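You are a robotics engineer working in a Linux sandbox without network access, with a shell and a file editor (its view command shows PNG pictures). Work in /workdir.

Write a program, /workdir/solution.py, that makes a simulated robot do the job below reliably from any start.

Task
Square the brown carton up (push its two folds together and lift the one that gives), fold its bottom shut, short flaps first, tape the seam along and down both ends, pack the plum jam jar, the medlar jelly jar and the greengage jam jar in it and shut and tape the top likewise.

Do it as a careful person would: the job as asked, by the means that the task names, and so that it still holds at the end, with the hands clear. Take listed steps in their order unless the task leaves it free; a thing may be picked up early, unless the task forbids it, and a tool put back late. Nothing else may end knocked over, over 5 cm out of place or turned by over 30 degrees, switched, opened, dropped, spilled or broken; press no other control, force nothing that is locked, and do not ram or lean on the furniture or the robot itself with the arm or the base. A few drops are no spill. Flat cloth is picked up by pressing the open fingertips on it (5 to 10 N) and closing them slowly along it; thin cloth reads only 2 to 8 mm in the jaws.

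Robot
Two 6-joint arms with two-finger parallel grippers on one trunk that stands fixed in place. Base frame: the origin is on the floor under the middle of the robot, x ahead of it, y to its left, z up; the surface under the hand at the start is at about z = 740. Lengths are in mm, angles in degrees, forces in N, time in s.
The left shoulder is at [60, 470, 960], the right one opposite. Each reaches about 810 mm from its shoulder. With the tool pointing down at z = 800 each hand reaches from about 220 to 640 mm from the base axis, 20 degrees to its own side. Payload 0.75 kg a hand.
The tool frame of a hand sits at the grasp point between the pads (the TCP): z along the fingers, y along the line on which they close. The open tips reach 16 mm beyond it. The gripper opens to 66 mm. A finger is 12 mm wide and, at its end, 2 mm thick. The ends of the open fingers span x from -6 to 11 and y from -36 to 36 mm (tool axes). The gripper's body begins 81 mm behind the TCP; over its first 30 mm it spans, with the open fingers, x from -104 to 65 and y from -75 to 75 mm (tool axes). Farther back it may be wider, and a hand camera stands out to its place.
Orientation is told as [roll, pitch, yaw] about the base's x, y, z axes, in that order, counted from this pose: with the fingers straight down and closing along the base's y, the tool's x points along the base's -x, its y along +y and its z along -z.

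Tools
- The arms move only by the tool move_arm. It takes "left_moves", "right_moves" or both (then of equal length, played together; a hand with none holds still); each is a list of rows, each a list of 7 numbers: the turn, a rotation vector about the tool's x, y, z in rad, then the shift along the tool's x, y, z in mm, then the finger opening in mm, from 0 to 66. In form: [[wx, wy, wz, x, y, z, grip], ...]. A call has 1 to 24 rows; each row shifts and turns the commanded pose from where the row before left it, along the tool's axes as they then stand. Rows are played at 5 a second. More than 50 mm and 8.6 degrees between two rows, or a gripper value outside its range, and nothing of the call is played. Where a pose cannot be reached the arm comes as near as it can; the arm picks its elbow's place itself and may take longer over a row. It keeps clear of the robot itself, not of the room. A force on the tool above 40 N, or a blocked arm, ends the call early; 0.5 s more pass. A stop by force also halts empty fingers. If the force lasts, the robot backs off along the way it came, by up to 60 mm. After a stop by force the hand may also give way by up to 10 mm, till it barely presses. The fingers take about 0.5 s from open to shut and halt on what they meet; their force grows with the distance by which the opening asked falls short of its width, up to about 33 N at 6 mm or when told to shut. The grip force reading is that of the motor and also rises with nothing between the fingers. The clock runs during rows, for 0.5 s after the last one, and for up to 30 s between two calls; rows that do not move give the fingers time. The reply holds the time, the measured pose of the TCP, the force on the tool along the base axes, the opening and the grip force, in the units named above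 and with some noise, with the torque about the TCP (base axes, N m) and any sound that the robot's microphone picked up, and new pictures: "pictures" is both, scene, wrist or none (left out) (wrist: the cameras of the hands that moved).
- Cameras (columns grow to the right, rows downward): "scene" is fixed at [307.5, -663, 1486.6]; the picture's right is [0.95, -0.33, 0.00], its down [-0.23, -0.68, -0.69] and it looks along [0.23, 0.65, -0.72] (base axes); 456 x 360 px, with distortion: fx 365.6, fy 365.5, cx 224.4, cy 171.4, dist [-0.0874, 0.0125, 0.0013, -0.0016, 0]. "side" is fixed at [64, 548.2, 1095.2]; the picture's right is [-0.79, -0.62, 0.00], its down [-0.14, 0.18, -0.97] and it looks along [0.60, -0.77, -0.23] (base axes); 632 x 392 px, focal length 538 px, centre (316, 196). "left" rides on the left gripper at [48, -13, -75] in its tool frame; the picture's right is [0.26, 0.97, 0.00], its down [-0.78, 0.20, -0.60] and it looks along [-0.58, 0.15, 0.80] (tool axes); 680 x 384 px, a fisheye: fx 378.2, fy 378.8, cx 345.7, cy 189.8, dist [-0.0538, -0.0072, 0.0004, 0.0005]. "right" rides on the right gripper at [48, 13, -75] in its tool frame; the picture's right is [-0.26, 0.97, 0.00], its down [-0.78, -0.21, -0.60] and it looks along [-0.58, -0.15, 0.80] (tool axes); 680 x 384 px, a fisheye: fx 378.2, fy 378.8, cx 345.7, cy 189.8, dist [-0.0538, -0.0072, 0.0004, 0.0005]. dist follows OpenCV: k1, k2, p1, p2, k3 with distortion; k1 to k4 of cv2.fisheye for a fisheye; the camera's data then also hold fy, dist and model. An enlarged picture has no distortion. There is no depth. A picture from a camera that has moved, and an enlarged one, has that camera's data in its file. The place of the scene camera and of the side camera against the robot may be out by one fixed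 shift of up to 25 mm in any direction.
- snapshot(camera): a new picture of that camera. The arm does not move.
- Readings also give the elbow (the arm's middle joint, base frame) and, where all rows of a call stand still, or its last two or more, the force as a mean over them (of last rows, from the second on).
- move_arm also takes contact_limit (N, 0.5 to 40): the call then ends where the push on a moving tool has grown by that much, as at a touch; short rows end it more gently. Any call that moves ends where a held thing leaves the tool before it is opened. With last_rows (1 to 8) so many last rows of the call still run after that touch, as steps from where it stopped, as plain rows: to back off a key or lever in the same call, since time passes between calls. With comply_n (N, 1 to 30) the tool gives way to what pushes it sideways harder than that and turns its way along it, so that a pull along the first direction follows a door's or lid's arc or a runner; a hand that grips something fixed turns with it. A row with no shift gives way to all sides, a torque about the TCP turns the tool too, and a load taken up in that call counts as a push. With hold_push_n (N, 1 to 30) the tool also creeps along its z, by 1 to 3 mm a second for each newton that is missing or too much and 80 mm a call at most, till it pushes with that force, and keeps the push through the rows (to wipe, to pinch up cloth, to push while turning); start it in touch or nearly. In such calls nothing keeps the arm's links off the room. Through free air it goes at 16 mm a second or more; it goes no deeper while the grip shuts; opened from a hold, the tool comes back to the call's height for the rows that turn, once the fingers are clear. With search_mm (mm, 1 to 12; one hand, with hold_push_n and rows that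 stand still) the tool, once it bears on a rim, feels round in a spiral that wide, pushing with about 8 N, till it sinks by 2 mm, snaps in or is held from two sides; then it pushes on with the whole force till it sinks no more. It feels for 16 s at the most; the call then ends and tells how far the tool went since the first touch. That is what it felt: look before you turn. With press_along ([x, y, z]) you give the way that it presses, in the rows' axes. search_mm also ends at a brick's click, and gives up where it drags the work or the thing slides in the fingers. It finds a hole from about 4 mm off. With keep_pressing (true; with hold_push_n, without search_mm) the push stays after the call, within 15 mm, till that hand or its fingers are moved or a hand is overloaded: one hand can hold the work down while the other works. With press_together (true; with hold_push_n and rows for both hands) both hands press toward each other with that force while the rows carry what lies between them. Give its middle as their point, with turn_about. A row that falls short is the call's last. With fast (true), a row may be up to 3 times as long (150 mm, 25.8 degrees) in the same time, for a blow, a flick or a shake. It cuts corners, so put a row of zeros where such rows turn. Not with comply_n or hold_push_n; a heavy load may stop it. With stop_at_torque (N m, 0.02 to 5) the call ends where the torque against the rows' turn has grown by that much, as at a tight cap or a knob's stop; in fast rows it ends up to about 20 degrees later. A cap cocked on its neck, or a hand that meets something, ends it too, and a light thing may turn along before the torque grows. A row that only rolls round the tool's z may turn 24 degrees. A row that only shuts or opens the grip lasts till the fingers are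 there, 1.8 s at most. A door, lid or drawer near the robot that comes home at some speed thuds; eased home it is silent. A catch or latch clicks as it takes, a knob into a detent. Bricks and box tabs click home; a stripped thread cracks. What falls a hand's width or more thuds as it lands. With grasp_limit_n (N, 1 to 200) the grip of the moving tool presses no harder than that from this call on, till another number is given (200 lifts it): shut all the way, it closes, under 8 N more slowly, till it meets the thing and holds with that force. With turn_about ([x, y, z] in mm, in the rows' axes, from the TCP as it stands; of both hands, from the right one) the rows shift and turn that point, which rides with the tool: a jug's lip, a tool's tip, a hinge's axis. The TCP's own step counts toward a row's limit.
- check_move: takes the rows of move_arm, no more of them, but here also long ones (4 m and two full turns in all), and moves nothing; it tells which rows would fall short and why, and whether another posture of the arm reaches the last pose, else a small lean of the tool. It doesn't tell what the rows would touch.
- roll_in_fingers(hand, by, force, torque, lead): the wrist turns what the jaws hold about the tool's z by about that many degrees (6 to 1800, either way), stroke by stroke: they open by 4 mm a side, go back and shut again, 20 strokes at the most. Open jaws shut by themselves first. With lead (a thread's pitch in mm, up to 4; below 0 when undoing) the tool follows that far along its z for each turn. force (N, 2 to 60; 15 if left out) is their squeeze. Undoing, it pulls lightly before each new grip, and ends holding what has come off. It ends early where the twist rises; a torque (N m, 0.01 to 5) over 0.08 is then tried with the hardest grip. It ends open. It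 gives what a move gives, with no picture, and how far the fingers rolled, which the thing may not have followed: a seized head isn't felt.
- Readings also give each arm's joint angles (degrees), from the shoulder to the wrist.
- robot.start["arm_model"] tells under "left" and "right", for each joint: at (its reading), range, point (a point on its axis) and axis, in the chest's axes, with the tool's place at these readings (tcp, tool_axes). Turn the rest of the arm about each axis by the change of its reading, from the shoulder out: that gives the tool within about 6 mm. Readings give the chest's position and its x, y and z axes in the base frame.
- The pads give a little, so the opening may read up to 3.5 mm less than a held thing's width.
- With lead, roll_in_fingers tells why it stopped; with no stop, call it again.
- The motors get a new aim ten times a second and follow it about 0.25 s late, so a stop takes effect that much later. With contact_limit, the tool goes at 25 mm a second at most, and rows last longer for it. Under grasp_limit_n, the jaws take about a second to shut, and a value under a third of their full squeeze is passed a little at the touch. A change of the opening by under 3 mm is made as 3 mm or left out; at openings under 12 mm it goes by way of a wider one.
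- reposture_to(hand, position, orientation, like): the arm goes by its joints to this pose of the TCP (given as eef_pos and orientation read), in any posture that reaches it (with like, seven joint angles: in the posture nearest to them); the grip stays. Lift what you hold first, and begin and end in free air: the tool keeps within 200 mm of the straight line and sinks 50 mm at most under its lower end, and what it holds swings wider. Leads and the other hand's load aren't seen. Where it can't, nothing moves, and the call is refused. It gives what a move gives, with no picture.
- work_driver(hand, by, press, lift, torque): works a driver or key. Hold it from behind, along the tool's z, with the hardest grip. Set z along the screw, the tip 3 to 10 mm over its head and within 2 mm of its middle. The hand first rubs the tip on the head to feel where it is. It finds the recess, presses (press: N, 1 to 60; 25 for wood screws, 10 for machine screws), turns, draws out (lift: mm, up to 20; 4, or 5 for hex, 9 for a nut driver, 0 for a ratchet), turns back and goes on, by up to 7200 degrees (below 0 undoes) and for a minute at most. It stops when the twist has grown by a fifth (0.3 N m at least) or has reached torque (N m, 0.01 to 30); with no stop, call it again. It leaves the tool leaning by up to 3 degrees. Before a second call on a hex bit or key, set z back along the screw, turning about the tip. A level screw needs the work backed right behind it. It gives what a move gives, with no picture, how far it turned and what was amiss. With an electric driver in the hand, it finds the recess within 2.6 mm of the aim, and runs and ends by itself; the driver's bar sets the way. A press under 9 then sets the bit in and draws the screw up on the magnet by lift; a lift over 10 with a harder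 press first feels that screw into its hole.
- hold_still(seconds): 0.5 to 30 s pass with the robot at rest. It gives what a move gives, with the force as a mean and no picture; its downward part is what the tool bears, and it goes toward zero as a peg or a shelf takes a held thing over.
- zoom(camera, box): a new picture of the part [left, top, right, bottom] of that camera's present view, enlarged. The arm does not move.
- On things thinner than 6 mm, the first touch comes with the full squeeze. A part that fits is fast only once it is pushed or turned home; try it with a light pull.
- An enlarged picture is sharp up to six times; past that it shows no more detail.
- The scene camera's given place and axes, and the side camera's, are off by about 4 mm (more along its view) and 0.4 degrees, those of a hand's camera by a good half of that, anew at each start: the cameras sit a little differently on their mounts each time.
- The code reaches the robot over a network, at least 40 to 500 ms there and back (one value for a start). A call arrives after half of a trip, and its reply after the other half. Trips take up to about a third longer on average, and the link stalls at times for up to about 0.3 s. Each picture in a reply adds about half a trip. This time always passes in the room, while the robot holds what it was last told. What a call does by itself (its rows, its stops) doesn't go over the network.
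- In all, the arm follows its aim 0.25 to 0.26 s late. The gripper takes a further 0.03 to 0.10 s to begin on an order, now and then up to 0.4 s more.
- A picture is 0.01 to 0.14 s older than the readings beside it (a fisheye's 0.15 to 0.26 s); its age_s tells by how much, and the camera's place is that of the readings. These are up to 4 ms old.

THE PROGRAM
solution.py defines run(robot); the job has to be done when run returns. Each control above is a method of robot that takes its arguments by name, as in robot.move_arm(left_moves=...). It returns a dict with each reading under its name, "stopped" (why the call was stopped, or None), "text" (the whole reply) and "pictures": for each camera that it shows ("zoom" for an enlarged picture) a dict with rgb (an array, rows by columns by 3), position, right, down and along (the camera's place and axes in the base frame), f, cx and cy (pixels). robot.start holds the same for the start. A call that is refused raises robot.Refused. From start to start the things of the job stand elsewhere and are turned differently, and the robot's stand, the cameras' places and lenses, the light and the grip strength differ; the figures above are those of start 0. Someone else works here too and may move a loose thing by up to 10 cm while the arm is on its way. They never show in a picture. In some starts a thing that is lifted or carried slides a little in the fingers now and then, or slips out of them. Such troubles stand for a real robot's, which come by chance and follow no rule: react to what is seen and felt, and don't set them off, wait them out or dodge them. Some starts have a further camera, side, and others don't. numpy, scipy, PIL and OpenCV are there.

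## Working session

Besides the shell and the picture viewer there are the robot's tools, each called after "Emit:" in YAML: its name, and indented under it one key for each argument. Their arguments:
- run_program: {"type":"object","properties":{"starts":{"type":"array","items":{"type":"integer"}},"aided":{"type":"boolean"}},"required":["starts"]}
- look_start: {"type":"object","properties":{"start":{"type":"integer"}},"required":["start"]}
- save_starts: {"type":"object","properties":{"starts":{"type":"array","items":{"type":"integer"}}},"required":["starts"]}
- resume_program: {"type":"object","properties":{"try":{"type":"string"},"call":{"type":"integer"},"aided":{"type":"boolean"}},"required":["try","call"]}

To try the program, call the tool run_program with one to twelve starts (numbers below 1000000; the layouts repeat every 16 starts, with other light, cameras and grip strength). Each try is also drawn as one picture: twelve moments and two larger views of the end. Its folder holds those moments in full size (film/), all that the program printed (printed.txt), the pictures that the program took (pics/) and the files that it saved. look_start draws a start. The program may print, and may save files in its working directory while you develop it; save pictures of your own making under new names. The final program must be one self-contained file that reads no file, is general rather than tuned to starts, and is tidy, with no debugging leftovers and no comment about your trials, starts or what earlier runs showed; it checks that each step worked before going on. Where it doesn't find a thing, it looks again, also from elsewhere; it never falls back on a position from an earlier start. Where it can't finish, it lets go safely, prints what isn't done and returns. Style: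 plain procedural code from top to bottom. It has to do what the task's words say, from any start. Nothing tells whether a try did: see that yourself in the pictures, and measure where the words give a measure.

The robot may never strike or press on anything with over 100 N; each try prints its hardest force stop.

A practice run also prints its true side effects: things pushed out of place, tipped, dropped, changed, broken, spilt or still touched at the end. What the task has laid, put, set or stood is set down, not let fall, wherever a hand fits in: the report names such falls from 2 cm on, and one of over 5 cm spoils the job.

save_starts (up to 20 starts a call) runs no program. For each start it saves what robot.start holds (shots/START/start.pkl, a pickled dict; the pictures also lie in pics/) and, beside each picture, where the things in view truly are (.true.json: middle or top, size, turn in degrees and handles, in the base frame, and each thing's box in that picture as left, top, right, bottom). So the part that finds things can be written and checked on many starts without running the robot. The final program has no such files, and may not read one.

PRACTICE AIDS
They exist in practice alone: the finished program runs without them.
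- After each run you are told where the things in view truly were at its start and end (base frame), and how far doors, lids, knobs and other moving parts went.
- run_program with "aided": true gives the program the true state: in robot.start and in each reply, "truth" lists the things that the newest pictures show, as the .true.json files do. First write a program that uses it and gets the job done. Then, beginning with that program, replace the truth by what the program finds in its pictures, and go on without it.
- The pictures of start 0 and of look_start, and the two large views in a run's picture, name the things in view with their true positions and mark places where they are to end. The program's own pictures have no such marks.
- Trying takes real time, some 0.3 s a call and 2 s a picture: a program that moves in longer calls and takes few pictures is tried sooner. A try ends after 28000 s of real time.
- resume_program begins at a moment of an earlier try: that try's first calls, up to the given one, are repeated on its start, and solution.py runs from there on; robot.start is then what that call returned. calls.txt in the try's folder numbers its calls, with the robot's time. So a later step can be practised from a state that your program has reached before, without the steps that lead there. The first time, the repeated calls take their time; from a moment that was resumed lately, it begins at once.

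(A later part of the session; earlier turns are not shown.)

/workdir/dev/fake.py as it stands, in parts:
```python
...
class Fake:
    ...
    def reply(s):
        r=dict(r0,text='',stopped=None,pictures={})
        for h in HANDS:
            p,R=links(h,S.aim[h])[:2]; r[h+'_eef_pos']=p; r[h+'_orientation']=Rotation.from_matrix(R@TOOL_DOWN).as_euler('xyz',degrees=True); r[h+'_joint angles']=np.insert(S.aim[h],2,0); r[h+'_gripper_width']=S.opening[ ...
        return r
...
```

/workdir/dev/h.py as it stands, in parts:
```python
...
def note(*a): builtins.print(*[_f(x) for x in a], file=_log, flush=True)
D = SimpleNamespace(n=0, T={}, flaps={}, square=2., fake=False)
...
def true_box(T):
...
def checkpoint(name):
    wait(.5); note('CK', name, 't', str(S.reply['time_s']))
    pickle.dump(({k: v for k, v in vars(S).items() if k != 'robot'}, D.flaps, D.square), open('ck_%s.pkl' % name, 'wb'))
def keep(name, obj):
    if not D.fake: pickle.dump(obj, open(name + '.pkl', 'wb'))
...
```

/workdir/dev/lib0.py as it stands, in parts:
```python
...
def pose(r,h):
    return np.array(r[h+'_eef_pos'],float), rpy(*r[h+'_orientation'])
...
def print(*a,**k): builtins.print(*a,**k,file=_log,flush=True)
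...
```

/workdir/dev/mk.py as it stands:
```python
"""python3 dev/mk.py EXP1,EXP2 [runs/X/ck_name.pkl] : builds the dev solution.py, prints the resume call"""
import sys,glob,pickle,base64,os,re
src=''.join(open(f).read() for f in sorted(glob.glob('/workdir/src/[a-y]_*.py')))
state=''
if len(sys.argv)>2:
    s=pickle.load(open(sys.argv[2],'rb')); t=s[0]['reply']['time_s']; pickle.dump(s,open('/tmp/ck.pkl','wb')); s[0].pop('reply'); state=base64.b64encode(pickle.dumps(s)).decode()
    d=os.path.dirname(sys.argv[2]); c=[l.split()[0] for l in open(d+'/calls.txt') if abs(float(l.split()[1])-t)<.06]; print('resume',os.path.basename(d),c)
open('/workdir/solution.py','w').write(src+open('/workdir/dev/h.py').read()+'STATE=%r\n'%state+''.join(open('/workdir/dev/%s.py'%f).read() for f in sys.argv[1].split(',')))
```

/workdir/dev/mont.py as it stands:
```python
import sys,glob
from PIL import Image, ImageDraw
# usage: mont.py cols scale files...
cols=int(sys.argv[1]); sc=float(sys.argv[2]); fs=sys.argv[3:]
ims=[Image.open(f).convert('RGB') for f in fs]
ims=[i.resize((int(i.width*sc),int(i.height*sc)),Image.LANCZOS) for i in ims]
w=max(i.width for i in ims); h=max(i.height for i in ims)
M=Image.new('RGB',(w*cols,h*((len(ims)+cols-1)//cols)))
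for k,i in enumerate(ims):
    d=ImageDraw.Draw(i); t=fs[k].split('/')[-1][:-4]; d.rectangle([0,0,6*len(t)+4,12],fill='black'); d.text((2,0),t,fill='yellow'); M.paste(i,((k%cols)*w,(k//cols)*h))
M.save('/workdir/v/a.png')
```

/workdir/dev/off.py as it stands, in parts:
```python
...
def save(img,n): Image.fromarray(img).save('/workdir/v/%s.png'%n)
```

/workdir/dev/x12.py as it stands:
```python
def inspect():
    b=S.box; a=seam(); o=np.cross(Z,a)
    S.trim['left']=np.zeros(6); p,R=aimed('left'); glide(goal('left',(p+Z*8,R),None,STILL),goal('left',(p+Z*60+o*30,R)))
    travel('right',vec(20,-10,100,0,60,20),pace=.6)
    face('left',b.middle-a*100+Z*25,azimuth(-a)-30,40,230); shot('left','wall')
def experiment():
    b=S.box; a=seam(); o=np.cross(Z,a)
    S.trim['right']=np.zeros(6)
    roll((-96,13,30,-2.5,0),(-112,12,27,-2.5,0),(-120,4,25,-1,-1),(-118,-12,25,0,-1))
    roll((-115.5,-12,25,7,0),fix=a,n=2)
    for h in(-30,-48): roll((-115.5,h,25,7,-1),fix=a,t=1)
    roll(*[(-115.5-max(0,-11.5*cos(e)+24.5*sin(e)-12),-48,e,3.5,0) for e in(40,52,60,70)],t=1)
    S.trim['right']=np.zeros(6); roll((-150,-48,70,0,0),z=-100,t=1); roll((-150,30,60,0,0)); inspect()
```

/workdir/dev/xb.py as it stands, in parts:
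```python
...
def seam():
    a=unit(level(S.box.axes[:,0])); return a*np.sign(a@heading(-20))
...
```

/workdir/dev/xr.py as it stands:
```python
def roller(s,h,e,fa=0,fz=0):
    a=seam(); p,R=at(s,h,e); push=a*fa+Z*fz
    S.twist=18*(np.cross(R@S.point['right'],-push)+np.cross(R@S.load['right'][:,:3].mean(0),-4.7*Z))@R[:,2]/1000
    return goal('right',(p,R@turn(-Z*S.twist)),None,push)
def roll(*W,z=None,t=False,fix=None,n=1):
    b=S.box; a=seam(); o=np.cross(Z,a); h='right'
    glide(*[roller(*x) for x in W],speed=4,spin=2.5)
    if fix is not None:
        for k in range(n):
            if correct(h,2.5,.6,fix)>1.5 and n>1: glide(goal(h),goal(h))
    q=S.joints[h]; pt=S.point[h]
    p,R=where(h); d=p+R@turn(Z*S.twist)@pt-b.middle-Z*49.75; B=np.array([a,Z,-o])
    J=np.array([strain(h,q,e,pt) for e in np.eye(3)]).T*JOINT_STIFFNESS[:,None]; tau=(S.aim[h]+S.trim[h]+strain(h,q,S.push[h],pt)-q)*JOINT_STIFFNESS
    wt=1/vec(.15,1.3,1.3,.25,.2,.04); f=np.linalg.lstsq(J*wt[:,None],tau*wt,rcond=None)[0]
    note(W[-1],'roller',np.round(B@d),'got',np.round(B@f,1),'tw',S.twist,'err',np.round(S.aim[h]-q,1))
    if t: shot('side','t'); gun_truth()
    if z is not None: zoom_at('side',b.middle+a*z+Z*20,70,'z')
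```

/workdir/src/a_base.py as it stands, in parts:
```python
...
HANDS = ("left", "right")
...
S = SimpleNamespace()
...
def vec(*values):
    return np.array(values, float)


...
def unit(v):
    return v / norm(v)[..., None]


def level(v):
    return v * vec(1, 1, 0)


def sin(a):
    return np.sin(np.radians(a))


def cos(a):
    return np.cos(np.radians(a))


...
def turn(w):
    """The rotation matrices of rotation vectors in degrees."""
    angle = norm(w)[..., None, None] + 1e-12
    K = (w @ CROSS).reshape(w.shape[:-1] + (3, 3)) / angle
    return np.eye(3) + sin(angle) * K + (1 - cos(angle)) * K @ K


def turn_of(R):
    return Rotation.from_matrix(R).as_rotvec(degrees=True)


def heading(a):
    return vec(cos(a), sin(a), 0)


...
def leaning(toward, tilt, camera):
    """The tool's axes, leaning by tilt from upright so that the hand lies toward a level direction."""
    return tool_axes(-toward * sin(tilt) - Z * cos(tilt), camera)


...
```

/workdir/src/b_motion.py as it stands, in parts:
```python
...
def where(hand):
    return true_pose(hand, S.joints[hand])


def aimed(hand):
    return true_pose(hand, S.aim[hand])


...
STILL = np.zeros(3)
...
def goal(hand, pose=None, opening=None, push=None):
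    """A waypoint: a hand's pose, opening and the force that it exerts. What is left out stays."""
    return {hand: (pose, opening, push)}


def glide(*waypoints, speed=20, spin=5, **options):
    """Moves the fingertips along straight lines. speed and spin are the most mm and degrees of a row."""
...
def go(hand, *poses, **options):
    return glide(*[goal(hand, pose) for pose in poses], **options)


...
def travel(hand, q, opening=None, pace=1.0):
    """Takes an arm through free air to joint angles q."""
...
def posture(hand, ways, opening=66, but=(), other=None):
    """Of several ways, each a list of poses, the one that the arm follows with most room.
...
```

View /workdir/v/a.png

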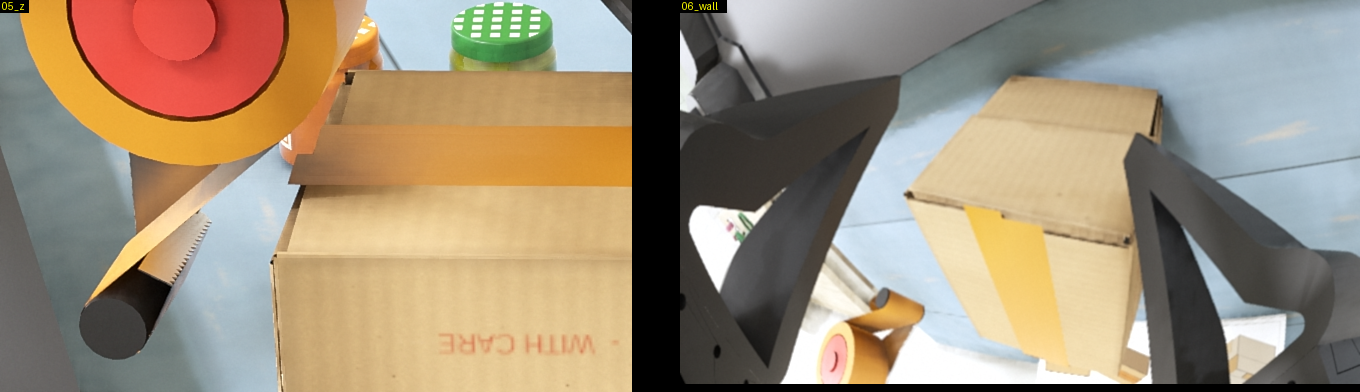

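```bash
cd /workdir; cat >> dev/xg.py <<'E'
def roller_truth():
    t=D.T.get('red tape gun'); b=true_box(D.T)
    if D.fake or not t or not b: return
    c,h=np.array(t['centre']),np.array(t['handles'][0]); p,R=where('right'); G0=R@S.gunR
    loc=vec(93.4,17,0)
    def f(x):
        G=turn(x)@G0; return np.r_[(G@loc-(c-h)),np.degrees(np.arccos(G[2,2]))-t['tilt'],x*.02]
    G=turn(least_squares(f,np.zeros(3)).x)@G0; r=c-G@vec(-138.5,50.5,-3)
    a=unit(level(b.axes[:,0])); a=a*np.sign(a@heading(-20)); B=np.array([a,Z,np.cross(a,Z)]); u,v,w=(B@G).T
    note('   TRUE roller',np.round(B@(r-b.middle-Z*49.75)),'e',np.degrees(np.arctan2(-u[1],u[0])),'axis(a,z)',np.degrees(w[:2]),'tilt',t['tilt'])
E
sed -i "s/if t: shot('side','t'); gun_truth()/if t: D.T={}; shot('side','t'); roller_truth()/" dev/xr.py
cat > dev/x13.py <<'E'
def experiment():
    b=S.box; a=seam(); o=np.cross(Z,a)
    for e in(42,25,10,-5):
        S.trim['right']=np.zeros(6)
        roll((-135,-30,e,0,0),(-122,-30,e,0,0),fix=STILL,n=2,t=1); roll((-115.5,-30,e,5,0),fix=a,n=2,t=1); roll((-115.5,-20,e,5,0),fix=a)
        roll((-145,-20,e,0,0),z=-120)
E
python3 dev/mk.py xb,xg,xr,x13 runs/050_start4/ck_cut.pkl; python3 dev/fake.py | grep -v roller
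```

```text
resume 050_start4 ['329']
```

Emit:
resume_program:
  try: "050_start4"
  call: 329
  aided: true

```text
start 4: the program ran to its end; ended at 577 s after 40 calls; force stops 0; side effects: jam carton back bottom is still touched; jam tape gun is still touched; picture: runs/054_start4/film.png
truly, at the start (base frame, mm): brown carton middle [395.0, 4.0, 742.0], turned -79.0 degrees; plum jam jar middle [576.0, 185.0, 772.0], turned -12.0 degrees; brown carton inside top [353.0, -4.0, 813.0], turned -79.0 degrees; medlar jelly jar middle [343.0, 278.0, 772.0], turned -140.0 degrees; greengage jam jar middle [433.0, 246.0, 772.0], turned 154.0 degrees; brown carton left bottom flap middle [310.0, 18.0, 748.0], turned to 0.0 degrees (shut 90.0, open 0.0); brown carton front bottom flap middle [312.0, -12.0, 742.0], turned to 0.0 degrees (shut 90.0, open 0.0); brown carton left wall middle [389.0, 33.0, 748.0], turned to 2.0 degrees (shut 90.0, open 0.0); brown carton back bottom flap middle [339.0, -149.0, 751.0], turned to 0.0 degrees (shut 90.0, open 0.0); brown carton back wall middle [421.0, -134.0, 751.0], turned to 178.0 degrees (shut 90.0, open 0.0); brown carton left top flap middle [467.0, 49.0, 748.0], turned to 0.0 degrees (shut 90.0, open 0.0); brown carton front top flap middle [477.0, 20.0, 742.0], turned to 0.0 degrees (shut 90.0, open 0.0); brown carton right bottom flap middle [348.0, -178.0, 744.0], turned to -0.0 degrees (shut 90.0, open 0.0); brown carton right wall middle [427.0, -163.0, 744.0], turned to 2.0 degrees (shut 90.0, open 0.0); brown carton back top flap middle [503.0, -118.0, 751.0], turned to 0.0 degrees (shut 90.0, open 0.0); brown carton right top flap middle [505.0, -148.0, 744.0], turned to -0.0 degrees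 (shut 90.0, open 0.0)
truly, at the end (base frame, mm): brown carton middle [334.0, -163.0, 859.0], turned -20.0 degrees; plum jam jar middle [588.0, 198.0, 772.0], turned -12.0 degrees; brown carton inside top [358.0, -95.0, 901.0], turned -20.0 degrees; medlar jelly jar middle [343.0, 278.0, 772.0], turned -140.0 degrees; greengage jam jar middle [422.0, 259.0, 772.0], turned 161.0 degrees; brown carton back bottom flap middle [375.0, -63.0, 907.0], turned to 90.3 degrees (shut 90.0, open 0.0); brown carton back wall middle [388.0, -30.0, 859.0], turned to 92.4 degrees (shut 90.0, open 0.0); brown carton right bottom flap middle [423.0, -117.0, 903.0], turned to 90.0 degrees (shut 90.0, open 0.0); red tape gun middle [93.0, -3.0, 937.0], turned -26.0 degrees; brown carton front bottom flap middle [346.0, -129.0, 907.0], turned to 90.1 degrees (shut 90.0, open 0.0); brown carton left bottom flap middle [298.0, -75.0, 903.0], turned to 90.0 degrees (shut 90.0, open 0.0); brown carton right wall middle [456.0, -131.0, 859.0], turned to 87.6 degrees (shut 90.0, open 0.0); brown carton back top flap middle [387.0, -30.0, 775.0], turned to 1.5 degrees (shut 90.0, open 0.0); brown carton left wall middle [265.0, -61.0, 859.0], turned to 87.6 degrees (shut 90.0, open 0.0); brown carton right top flap middle [456.0, -131.0, 779.0], turned to -0.0 degrees (shut 90.0, open 0.0); brown carton front top flap middle [334.0, -162.0, 775.0], turned to 1.4 degrees (shut 90.0, open 0.0)
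truly, parts that move: brown carton left bottom flap turns from 90 (shut) to 0 (open) degrees: 0 at the start, 0 to 90 on the way, 90 at the end; brown carton front bottom flap turns from 90 (shut) to 0 (open) degrees: 0 at the start, 0 to 90.3 on the way, 90.1 at the end; brown carton left wall turns from 90 (shut) to 0 (open) degrees: 2 at the start, 2 to 87.6 on the way, 87.6 at the end; brown carton back bottom flap turns from 90 (shut) to 0 (open) degrees: 0 at the start, 0 to 90.3 on the way, 90.3 at the end; brown carton back wall turns from 90 (shut) to 0 (open) degrees: 178 at the start, 92.4 to 178 on the way, 92.4 at the end; brown carton left top flap turns from 90 (shut) to 0 (open) degrees: 0 at the start, 0 to 0 on the way, 0 at the end; brown carton front top flap turns from 90 (shut) to 0 (open) degrees: 0 at the start, 0 to 2.1 on the way, 1.4 at the end; brown carton right bottom flap turns from 90 (shut) to 0 (open) degrees: -0 at the start, -0 to 90 on the way, 90 at the end
```

```bash
cd /workdir; cat runs/054_start4/log.txt | cut -c1-100; python3 dev/mont.py 2 0.9 runs/054_start4/*_z.png
```

```text
(-122 -30 42 0 0) roller (-123 -29 -0) got (-0.1 0.6 -0.7) tw 3.3 err (-0.1 0 0.1 0.1 -0.2 -0.3)
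   TRUE roller (-135 -36 15) e 46 axis(a,z) (-5.5 0) tilt 90
(-116 -30 42 5 0) roller (-118 -30 0) got (5 2.6 -0.7) tw 13.5 err (-0.2 0.1 0.1 -0 -0.3 -0.8)
   TRUE roller (-119 -28 22) e 42 axis(a,z) (-2.7 4) tilt 86
(-116 -20 42 5 0) roller (-118 -22 2) got (5.3 1.9 -4) tw 13.5 err (-0.2 -0.4 0.5 -0.5 -0.7 -0.3)
(-145 -20 42 0 0) roller (-145 -16 -0) got (-0.4 0.5 -0.5) tw 3.3 err (-0.1 0.6 -0 -0.2 0.3 1.3)
(-122 -30 25 0 0) roller (-122 -31 -1) got (0.3 0.3 0) tw 4 err (-0 -0.1 -0.2 0.3 0.1 -0.3)
   TRUE roller (-130 -41 13) e 28 axis(a,z) (-4.5 -2) tilt 92
(-116 -30 25 5 0) roller (-117 -29 -0) got (5.2 2.8 -1.1) tw 11.4 err (-0.1 0.1 0.3 0.1 -0.6 -1)
   TRUE roller (-120 -31 16) e 26 axis(a,z) (-4.2 0) tilt 90
(-116 -20 25 5 0) roller (-116 -22 2) got (5.3 3.8 -2.6) tw 11.4 err (-0.1 -0.1 0.1 -0.2 -0.5 -1)
(-145 -20 25 0 0) roller (-143 -12 -1) got (-0.3 0.6 0.1) tw 4 err (0.1 0.5 0 0.2 0.1 1.8)
(-122 -30 10 0 0) roller (-123 -31 -0) got (0.4 0.2 -0.6) tw 4.4 err (-0.1 -0 0.1 -0 0 -0.1)
   TRUE roller (-129 -43 15) e 13.3 axis(a,z) (-5.3 -5) tilt 95
(-116 -30 10 5 0) roller (-116 -29 0) got (5.2 2.3 -1.4) tw 8.6 err (0 0.1 0.3 -0.2 -0.2 0)
   TRUE roller (-120 -30 19) e 10.4 axis(a,z) (-6.1 -2) tilt 92
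(-116 -20 10 5 0) roller (-116 -22 -0) got (5 3.1 -1) tw 8.6 err (0 -0.4 0.3 0 -0.2 -0.4)
(-145 -20 10 0 0) roller (-144 -11 2) got (0.1 0.1 -2.1) tw 4.4 err (-0 0.8 0.2 -0.4 -0.3 2.2)
STOP (right hand out of reach, approached as far as the arm can: row 12 (row 12: the arm would meet 
(-122 -30 -5 0 0) roller (-135 -28 2) got (0 0 0) tw 4.4 err (0 0 0 0 0 0)
   TRUE roller (-141 -41 18) e 3 axis(a,z) (-5.9 -6) tilt 96
STOP (right hand out of reach, approached as far as the arm can: row 3 (row 3: the arm would meet th
(-116 -30 -5 5 0) roller (-128 -17 -1) got (0 0 0) tw 5.3 err (0 0 0 0 0 0)
   TRUE roller (-133 -28 14) e 0.57 axis(a,z) (-5.4 -7) tilt 97
STOP (right hand out of reach, approached as far as the arm can: row 3 (row 3: the arm would meet th
(-116 -20 -5 5 0) roller (-115 -5 0) got (0 0 0) tw 5.3 err (0 0 0 0 0 0)
STOP (right hand out of reach, approached as far as the arm can: row 9 (row 9: the arm would meet th
(-145 -20 -5 0 0) roller (-138 -2 -1) got (0 0 0) tw 4.4 err (0 0 0 0 0 0)
```

View /workdir/v/a.png

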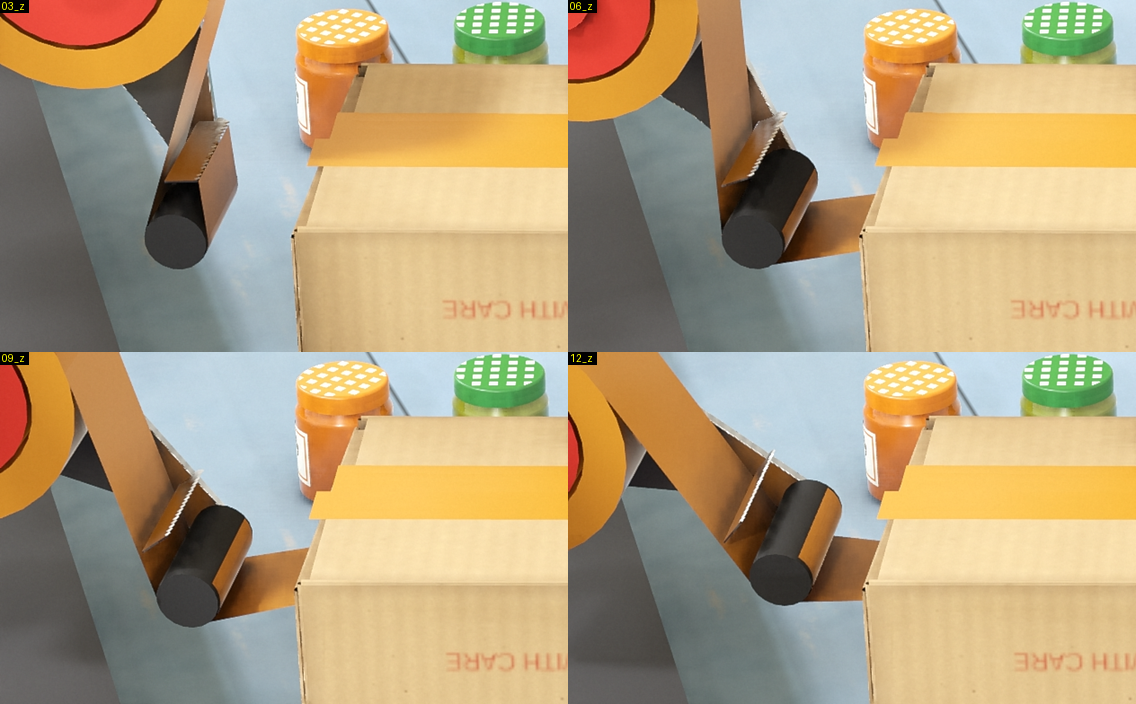

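```bash
cd /workdir
ls runs/038_start4 | head -40; python3 dev/mont.py 2 1 runs/052_start4/02_w3.png $(ls runs/038_start4/pics/*right.png | tail -3)
```

```text
01_g0.png
02_g1.png
03_g2.png
04_g3.png
05_g4.png
calls.txt
ck_gunlook.pkl
film
film.png
g0.pkl
g1.pkl
g2.pkl
g3.pkl
g4.pkl
log.txt
pics
printed.txt
servo.pkl
solution.py
```

View /workdir/v/a.png

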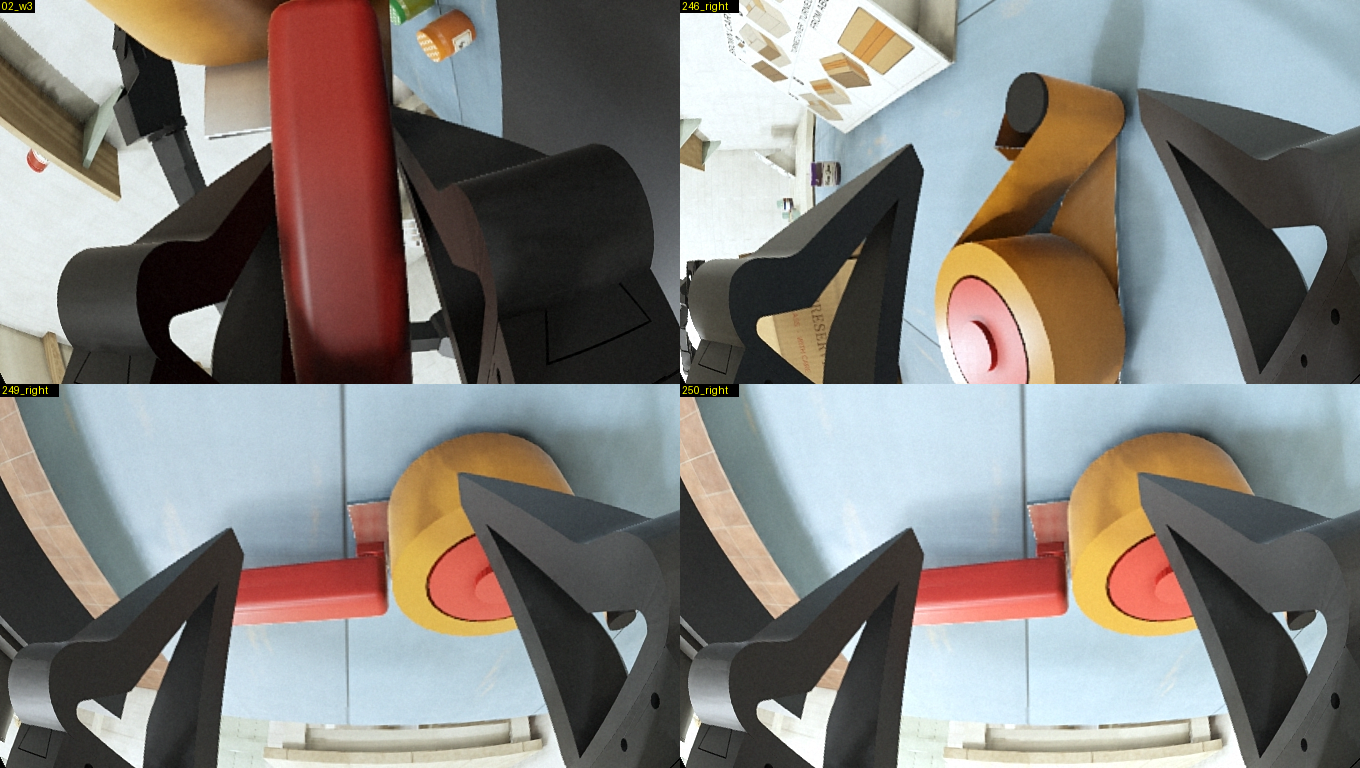

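```bash
cd /workdir; python3 - <<'E'
s=open('dev/xg.py').read()
s=s.replace("""'tilt',t['tilt'])""","""'hand',np.round(turn_of(G0.T@G),1),np.round(G0.T@(r+G@S.gunP-vec(5,-1.5,0)-p)))
    S.truegun=(r-vec(5,-1.5,0),G)""")
open('dev/xg.py','w').write(s)
E
cat > dev/x14.py <<'E'
DATA=[]
def rec(*W,**k):
    roll(*W,t=1,**k)
    if not D.fake: DATA.append((S.robot.snapshot(camera='right')['pictures']['right'],{k:v for k,v in S.reply.items() if k!='pictures'},S.truegun,S.errors)); keep('data',DATA)
def experiment():
    b=S.box; a=seam(); o=np.cross(Z,a); S.trim['right']=np.zeros(6)
    rec((124,-45,90),fix=STILL,n=2); rec((115.5,-45,90,-1),(115.5,-45,90,-5),fix=a,n=2)
    roll((115.5,-25,90,-5,1),fix=a); rec((115.5,-6,90,-3,1.5),fix=a); S.trim['right']=np.zeros(6)
    roll((113,3,90,-2.5,1.5),(106,10,90,-2.5,1.5),(101,13,90,-2.5,1),(92,13,90,-2,0))
    rec((84,12,90,-1.5,-4),fix=Z); rec((8,12,89,-1.5,-4),fix=Z)
    S.trim['left']=np.zeros(6); p,R=aimed('left'); glide(goal('left',(p+Z*8,R),None,STILL),goal('left',(p+Z*60-a*20,R)))
    T=b.middle+Z*49.75+a*30+o*50; RL=leaning(Y,40,-Y)
    i,q=posture('left',[[(T+Z*z,RL) for z in(60,0)]],0,but=['carton']); travel('left',q,0); go('left',(T+Z*8,RL)); glide(goal('left',(T,RL),None,-Z*16),speed=3)
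    S.trim['right']=np.zeros(6)
    rec((0,22,89,0,0)); rec((0,22,55,0,0)); rec((0,22,25,0,0)); rec((0,22,70,0,0)); checkpoint('air')
    for s,e in((0,70),(-40,60),(-80,50)): rec((s,12,e,-1.5,-3),fix=Z)
    S.trim['right']=np.zeros(6)
    rec((-96,13,40,-2.5,0),(-112,12,30,-2.5,0),(-120,4,25,-1,-1),(-118,-12,25,0,-1))
    rec((-115.5,-12,25,5,0),fix=a,n=2)
    for h in(-30,-48): rec((-115.5,h,25,5,-1),fix=a)
    rec(*[(-115.5-max(0,-11.5*cos(e)+24.5*sin(e)-12),-48,e,3,0) for e in(40,52,60,70)])
    S.trim['right']=np.zeros(6); rec((-150,-48,70,0,0)); roll((-150,30,60,0,0)); inspect()
E
python3 - <<'E'
s=open('/workdir/dev/x12.py').read()
open('/workdir/dev/xr.py','a').write(s[:s.index('def experiment')])
E
python3 dev/mk.py xb,xg,xr,x14 runs/043_start4/ck_gunup.pkl; python3 dev/fake.py | grep -v roller
```

```text
resume 043_start4 ['247']
posture left 23 0 (49 35 63 33 52 124)
CK air t 429.0
```

Emit:
resume_program:
  try: "043_start4"
  call: 247
  aided: true

```text
start 4: the program ran to its end; ended at 555 s after 76 calls; force stops 0; side effects: jam tape gun is still touched; picture: runs/055_start4/film.png
truly, at the start (base frame, mm): brown carton middle [395.0, 4.0, 742.0], turned -79.0 degrees; plum jam jar middle [576.0, 185.0, 772.0], turned -12.0 degrees; brown carton inside top [353.0, -4.0, 813.0], turned -79.0 degrees; medlar jelly jar middle [343.0, 278.0, 772.0], turned -140.0 degrees; greengage jam jar middle [433.0, 246.0, 772.0], turned 154.0 degrees; brown carton left bottom flap middle [310.0, 18.0, 748.0], turned to 0.0 degrees (shut 90.0, open 0.0); brown carton front bottom flap middle [312.0, -12.0, 742.0], turned to 0.0 degrees (shut 90.0, open 0.0); brown carton left wall middle [389.0, 33.0, 748.0], turned to 2.0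 degrees (shut 90.0, open 0.0); brown carton back bottom flap middle [339.0, -149.0, 751.0], turned to 0.0 degrees (shut 90.0, open 0.0); brown carton back wall middle [421.0, -134.0, 751.0], turned to 178.0 degrees (shut 90.0, open 0.0); brown carton left top flap middle [467.0, 49.0, 748.0], turned to 0.0 degrees (shut 90.0, open 0.0); brown carton front top flap middle [477.0, 20.0, 742.0], turned to 0.0 degrees (shut 90.0, open 0.0); brown carton right bottom flap middle [348.0, -178.0, 744.0], turned to -0.0 degrees (shut 90.0, open 0.0); brown carton right wall middle [427.0, -163.0, 744.0], turned to 2.0 degrees (shut 90.0, open 0.0); brown carton back top flap middle [503.0, -118.0, 751.0], turned to 0.0 degrees (shut 90.0, open 0.0); brown carton right top flap middle [505.0, -148.0, 744.0], turned to -0.0 degrees (shut 90.0, open 0.0)
truly, at the end (base frame, mm): brown carton middle [332.0, -161.0, 859.0], turned -20.0 degrees; plum jam jar middle [588.0, 198.0, 772.0], turned -12.0 degrees; brown carton inside top [357.0, -94.0, 901.0], turned -20.0 degrees; medlar jelly jar middle [343.0, 278.0, 772.0], turned -140.0 degrees; greengage jam jar middle [422.0, 259.0, 772.0], turned 161.0 degrees; red tape gun middle [413.0, -343.0, 1041.0], turned 154.0 degrees; brown carton left wall middle [264.0, -59.0, 859.0], turned to 87.6 degrees (shut 90.0, open 0.0); brown carton left bottom flap middle [297.0, -73.0, 903.0], turned to 90.0 degrees (shut 90.0, open 0.0); brown carton back bottom flap middle [375.0, -62.0, 907.0], turned to 90.3 degrees (shut 90.0, open 0.0); brown carton left top flap middle [264.0, -59.0, 779.0], turned to 0.0 degrees (shut 90.0, open 0.0); brown carton front bottom flap middle [345.0, -128.0, 907.0], turned to 90.2 degrees (shut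 90.0, open 0.0); brown carton back wall middle [388.0, -29.0, 859.0], turned to 92.4 degrees (shut 90.0, open 0.0); brown carton right bottom flap middle [422.0, -117.0, 903.0], turned to 90.0 degrees (shut 90.0, open 0.0); brown carton back top flap middle [387.0, -30.0, 775.0], turned to 1.5 degrees (shut 90.0, open 0.0); brown carton front top flap middle [333.0, -161.0, 775.0], turned to 1.3 degrees (shut 90.0, open 0.0); brown carton right wall middle [455.0, -130.0, 859.0], turned to 87.6 degrees (shut 90.0, open 0.0)
truly, parts that move: brown carton left bottom flap turns from 90 (shut) to 0 (open) degrees: 0 at the start, 0 to 90 on the way, 90 at the end; brown carton front bottom flap turns from 90 (shut) to 0 (open) degrees: 0 at the start, 0 to 90.3 on the way, 90.2 at the end; brown carton left wall turns from 90 (shut) to 0 (open) degrees: 2 at the start, 2 to 87.6 on the way, 87.6 at the end; brown carton back bottom flap turns from 90 (shut) to 0 (open) degrees: 0 at the start, 0 to 90.3 on the way, 90.3 at the end; brown carton back wall turns from 90 (shut) to 0 (open) degrees: 178 at the start, 92.4 to 178 on the way, 92.4 at the end; brown carton left top flap turns from 90 (shut) to 0 (open) degrees: 0 at the start, 0 to 0 on the way, 0 at the end; brown carton front top flap turns from 90 (shut) to 0 (open) degrees: 0 at the start, 0 to 4 on the way, 1.3 at the end; brown carton right bottom flap turns from 90 (shut) to 0 (open) degrees: -0 at the start, -0 to 90 on the way, 90 at the end
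```

```bash
cd /workdir; cat runs/055_start4/log.txt | sed -e 's/ got.*tw/ tw/; s/ err.*//' | paste -sd' ' | sed 's/ (\([-0-9]* [-0-9]* [0-9]* [-0-9.]* *[-0-9.]*\)) roller/\n(\1) r/g; s/   TRUE roller/T/g' | cut -c1-150; python3 dev/mont.py 1 0.7 runs/055_start4/*_wall.png
```

```text
(124 -45 90) roller (122 -45 0) tw 0.05 T (122 -42 -2) e 90 axis(a,z) (-2.3 -0.99) hand (2.1 1.1 0.3) (-3 -0 -0)
(116 -45 90 -5) r (117 -44 1) tw -12.9 T (116 -42 8) e 90 axis(a,z) (-2.3 0.98) hand (-7.3 -1 9.2) (-0 -1 2)
(116 -25 90 -5 1) r (118 -23 2) tw -13.3
(116 -6 90 -3 1.5) r (114 -5 -3) tw -8.4 T (116 -4 3) e 90 axis(a,z) (-0.32 -0.02) hand (-7.1 -0.3 6.9) (-0 -2 2)
(92 13 90 -2 0) r (82 14 -3) tw -5.1
(84 12 90 -1.5 -4) r (78 15 -3) tw -2.2 T (80 15 6) e 90 axis(a,z) (2.9 -0.01) hand (-5.5 -0.4 2.6) (-0 -2 2)
(8 12 89 -1.5 -4) r (6 12 1) tw -2.3 T (-2 15 9) e 92 axis(a,z) (2 0.99) hand (-4.2 -0.9 -0.3) (-0 -3 1) posture left 23 0 (49 35 63 33 52 124)
(0 22 89 0 0) r (2 18 1) tw 0.13 T (-1 20 5) e 90 axis(a,z) (-0.24 -0) hand (-0.4 0.3 -0.5) (-1 -1 1)
(0 22 55 0 0) r (-0 21 -0) tw 2.6 T (2 23 7) e 54 axis(a,z) (0.71 1) hand (-0.2 -0.2 -0.8) (-0 -2 2)
(0 22 25 0 0) r (2 22 2) tw 4 T (4 27 8) e 24 axis(a,z) (0.58 2) hand (0.4 0.3 -1.2) (-1 -1 2)
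(0 22 70 0 0) r (-1 22 -0) tw 1.6 T (-5 23 4) e 71 axis(a,z) (1.5 -0) hand (-0.9 0.3 -1.9) (-2 -2 1) CK air t 492.9
(0 12 70 -1.5 -3) r (1 15 -5) tw -3.8 T (-13 15 3) e 73 axis(a,z) (-2.7 -0) hand (-0.5 -1.6 -0.4) (-1 -2 1)
(-40 12 60 -1.5 -3) r (-39 17 1) tw -4.3 T (-51 14 10) e 62 axis(a,z) (-4.9 0) hand (0.7 -2.3 0.5) (-1 -2 1)
(-80 12 50 -1.5 -3) r (-80 16 1) tw -4.6 T (-88 15 10) e 51 axis(a,z) (-4.5 -0) hand (-0.1 -2.3 2.1) (-2 -2 1)
(-118 -12 25 0 -1) r (-121 -16 1) tw 1.9 T (-122 -15 11) e 26 axis(a,z) (-1.2 1) hand (0.2 -1.3 -0.9) (-1 -3 3)
(-116 -12 25 5 0) r (-115 -12 1) tw 11.4 T (-120 -12 24) e 26 axis(a,z) (-6.5 1) hand (8.5 -5.8 -8.5) (-1 -2 3)
(-116 -30 25 5 -1) r (-112 -27 3) tw 9.2 T (-121 -33 25) e 26 axis(a,z) (-6.8 1) hand (8.5 -5.7 -9) (-1 -2 3)
(-116 -48 25 5 -1) r (-112 -47 2) tw 9.2 T (-121 -53 25) e 27 axis(a,z) (-7 1) hand (8.4 -6.1 -9) (-1 -2 3)
(-123 -48 70 3 0) r (-124 -45 -3) tw 9.3 T (-130 -43 19) e 70 axis(a,z) (-1.5 4) hand (7 -5.2 -7.9) (0 -2 3)
(-150 -48 70 0 0) r (-149 -47 -1) tw 1.6 T (-168 -48 13) e 75 axis(a,z) (-5.8 2) hand (5.2 -3.8 -5.6) (0 -2 2)
(-150 30 60 0 0) r (-150 31 0) tw 2.3
```

View /workdir/v/a.png

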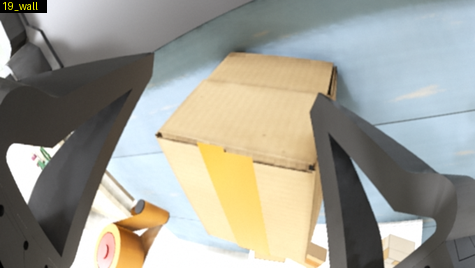

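```bash
cd /workdir; cat > /tmp/lib.py <<'E'
import glob,pickle,sys
exec(''.join(open(f).read() for f in sorted(glob.glob('/workdir/src/[a-y]_*.py'))))
def note(*a): pass
from PIL import Image
np.set_printoptions(precision=1,suppress=True,linewidth=150)
S.errors={h:np.zeros((3,6)) for h in HANDS}; S.load={h:np.zeros((0,4)) for h in HANDS}; S.things={}
E
cp /tmp/lib.py dev/lib.py
python3 - <<'E'
exec(open('/workdir/dev/lib.py').read())
D=pickle.load(open('/workdir/runs/055_start4/data.pkl','rb'))
W=Image.new('RGB',(1360,768))
for k,i in enumerate((0,1,9,14)):
    W.paste(Image.fromarray(D[i][0]['rgb']),(k%2*680,k//2*384))
W.save('/workdir/v/a.png')
im=D[0][0]['rgb']
for y in (60,200,330): print([tuple(int(c) for c in im[y,x]) for x in range(262,312,7)],'\n ',[tuple(int(c) for c in im[y,x]) for x in range(385,440,7)])
E
```

```text
[(137, 38, 29), (136, 41, 36), (133, 40, 35), (133, 41, 34), (132, 40, 34), (135, 41, 34), (134, 38, 30), (144, 44, 37)] 
  [(130, 98, 73), (124, 149, 161), (121, 145, 157), (119, 142, 152), (116, 140, 148), (117, 138, 148), (114, 138, 145), (112, 136, 144)]
[(15, 9, 8), (106, 78, 72), (105, 41, 36), (104, 34, 29), (109, 39, 31), (102, 38, 30), (100, 35, 29), (101, 39, 32)] 
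  [(79, 19, 14), (68, 19, 16), (202, 183, 177), (214, 214, 210), (11, 6, 7), (50, 25, 23), (69, 38, 33), (67, 37, 35)]
[(22, 25, 24), (19, 20, 19), (17, 17, 15), (17, 15, 11), (14, 9, 5), (61, 34, 29), (59, 25, 23), (53, 21, 19)] 
  [(52, 23, 21), (49, 23, 23), (47, 24, 23), (48, 27, 24), (48, 26, 24), (118, 89, 84), (212, 220, 218), (212, 218, 217)]
```

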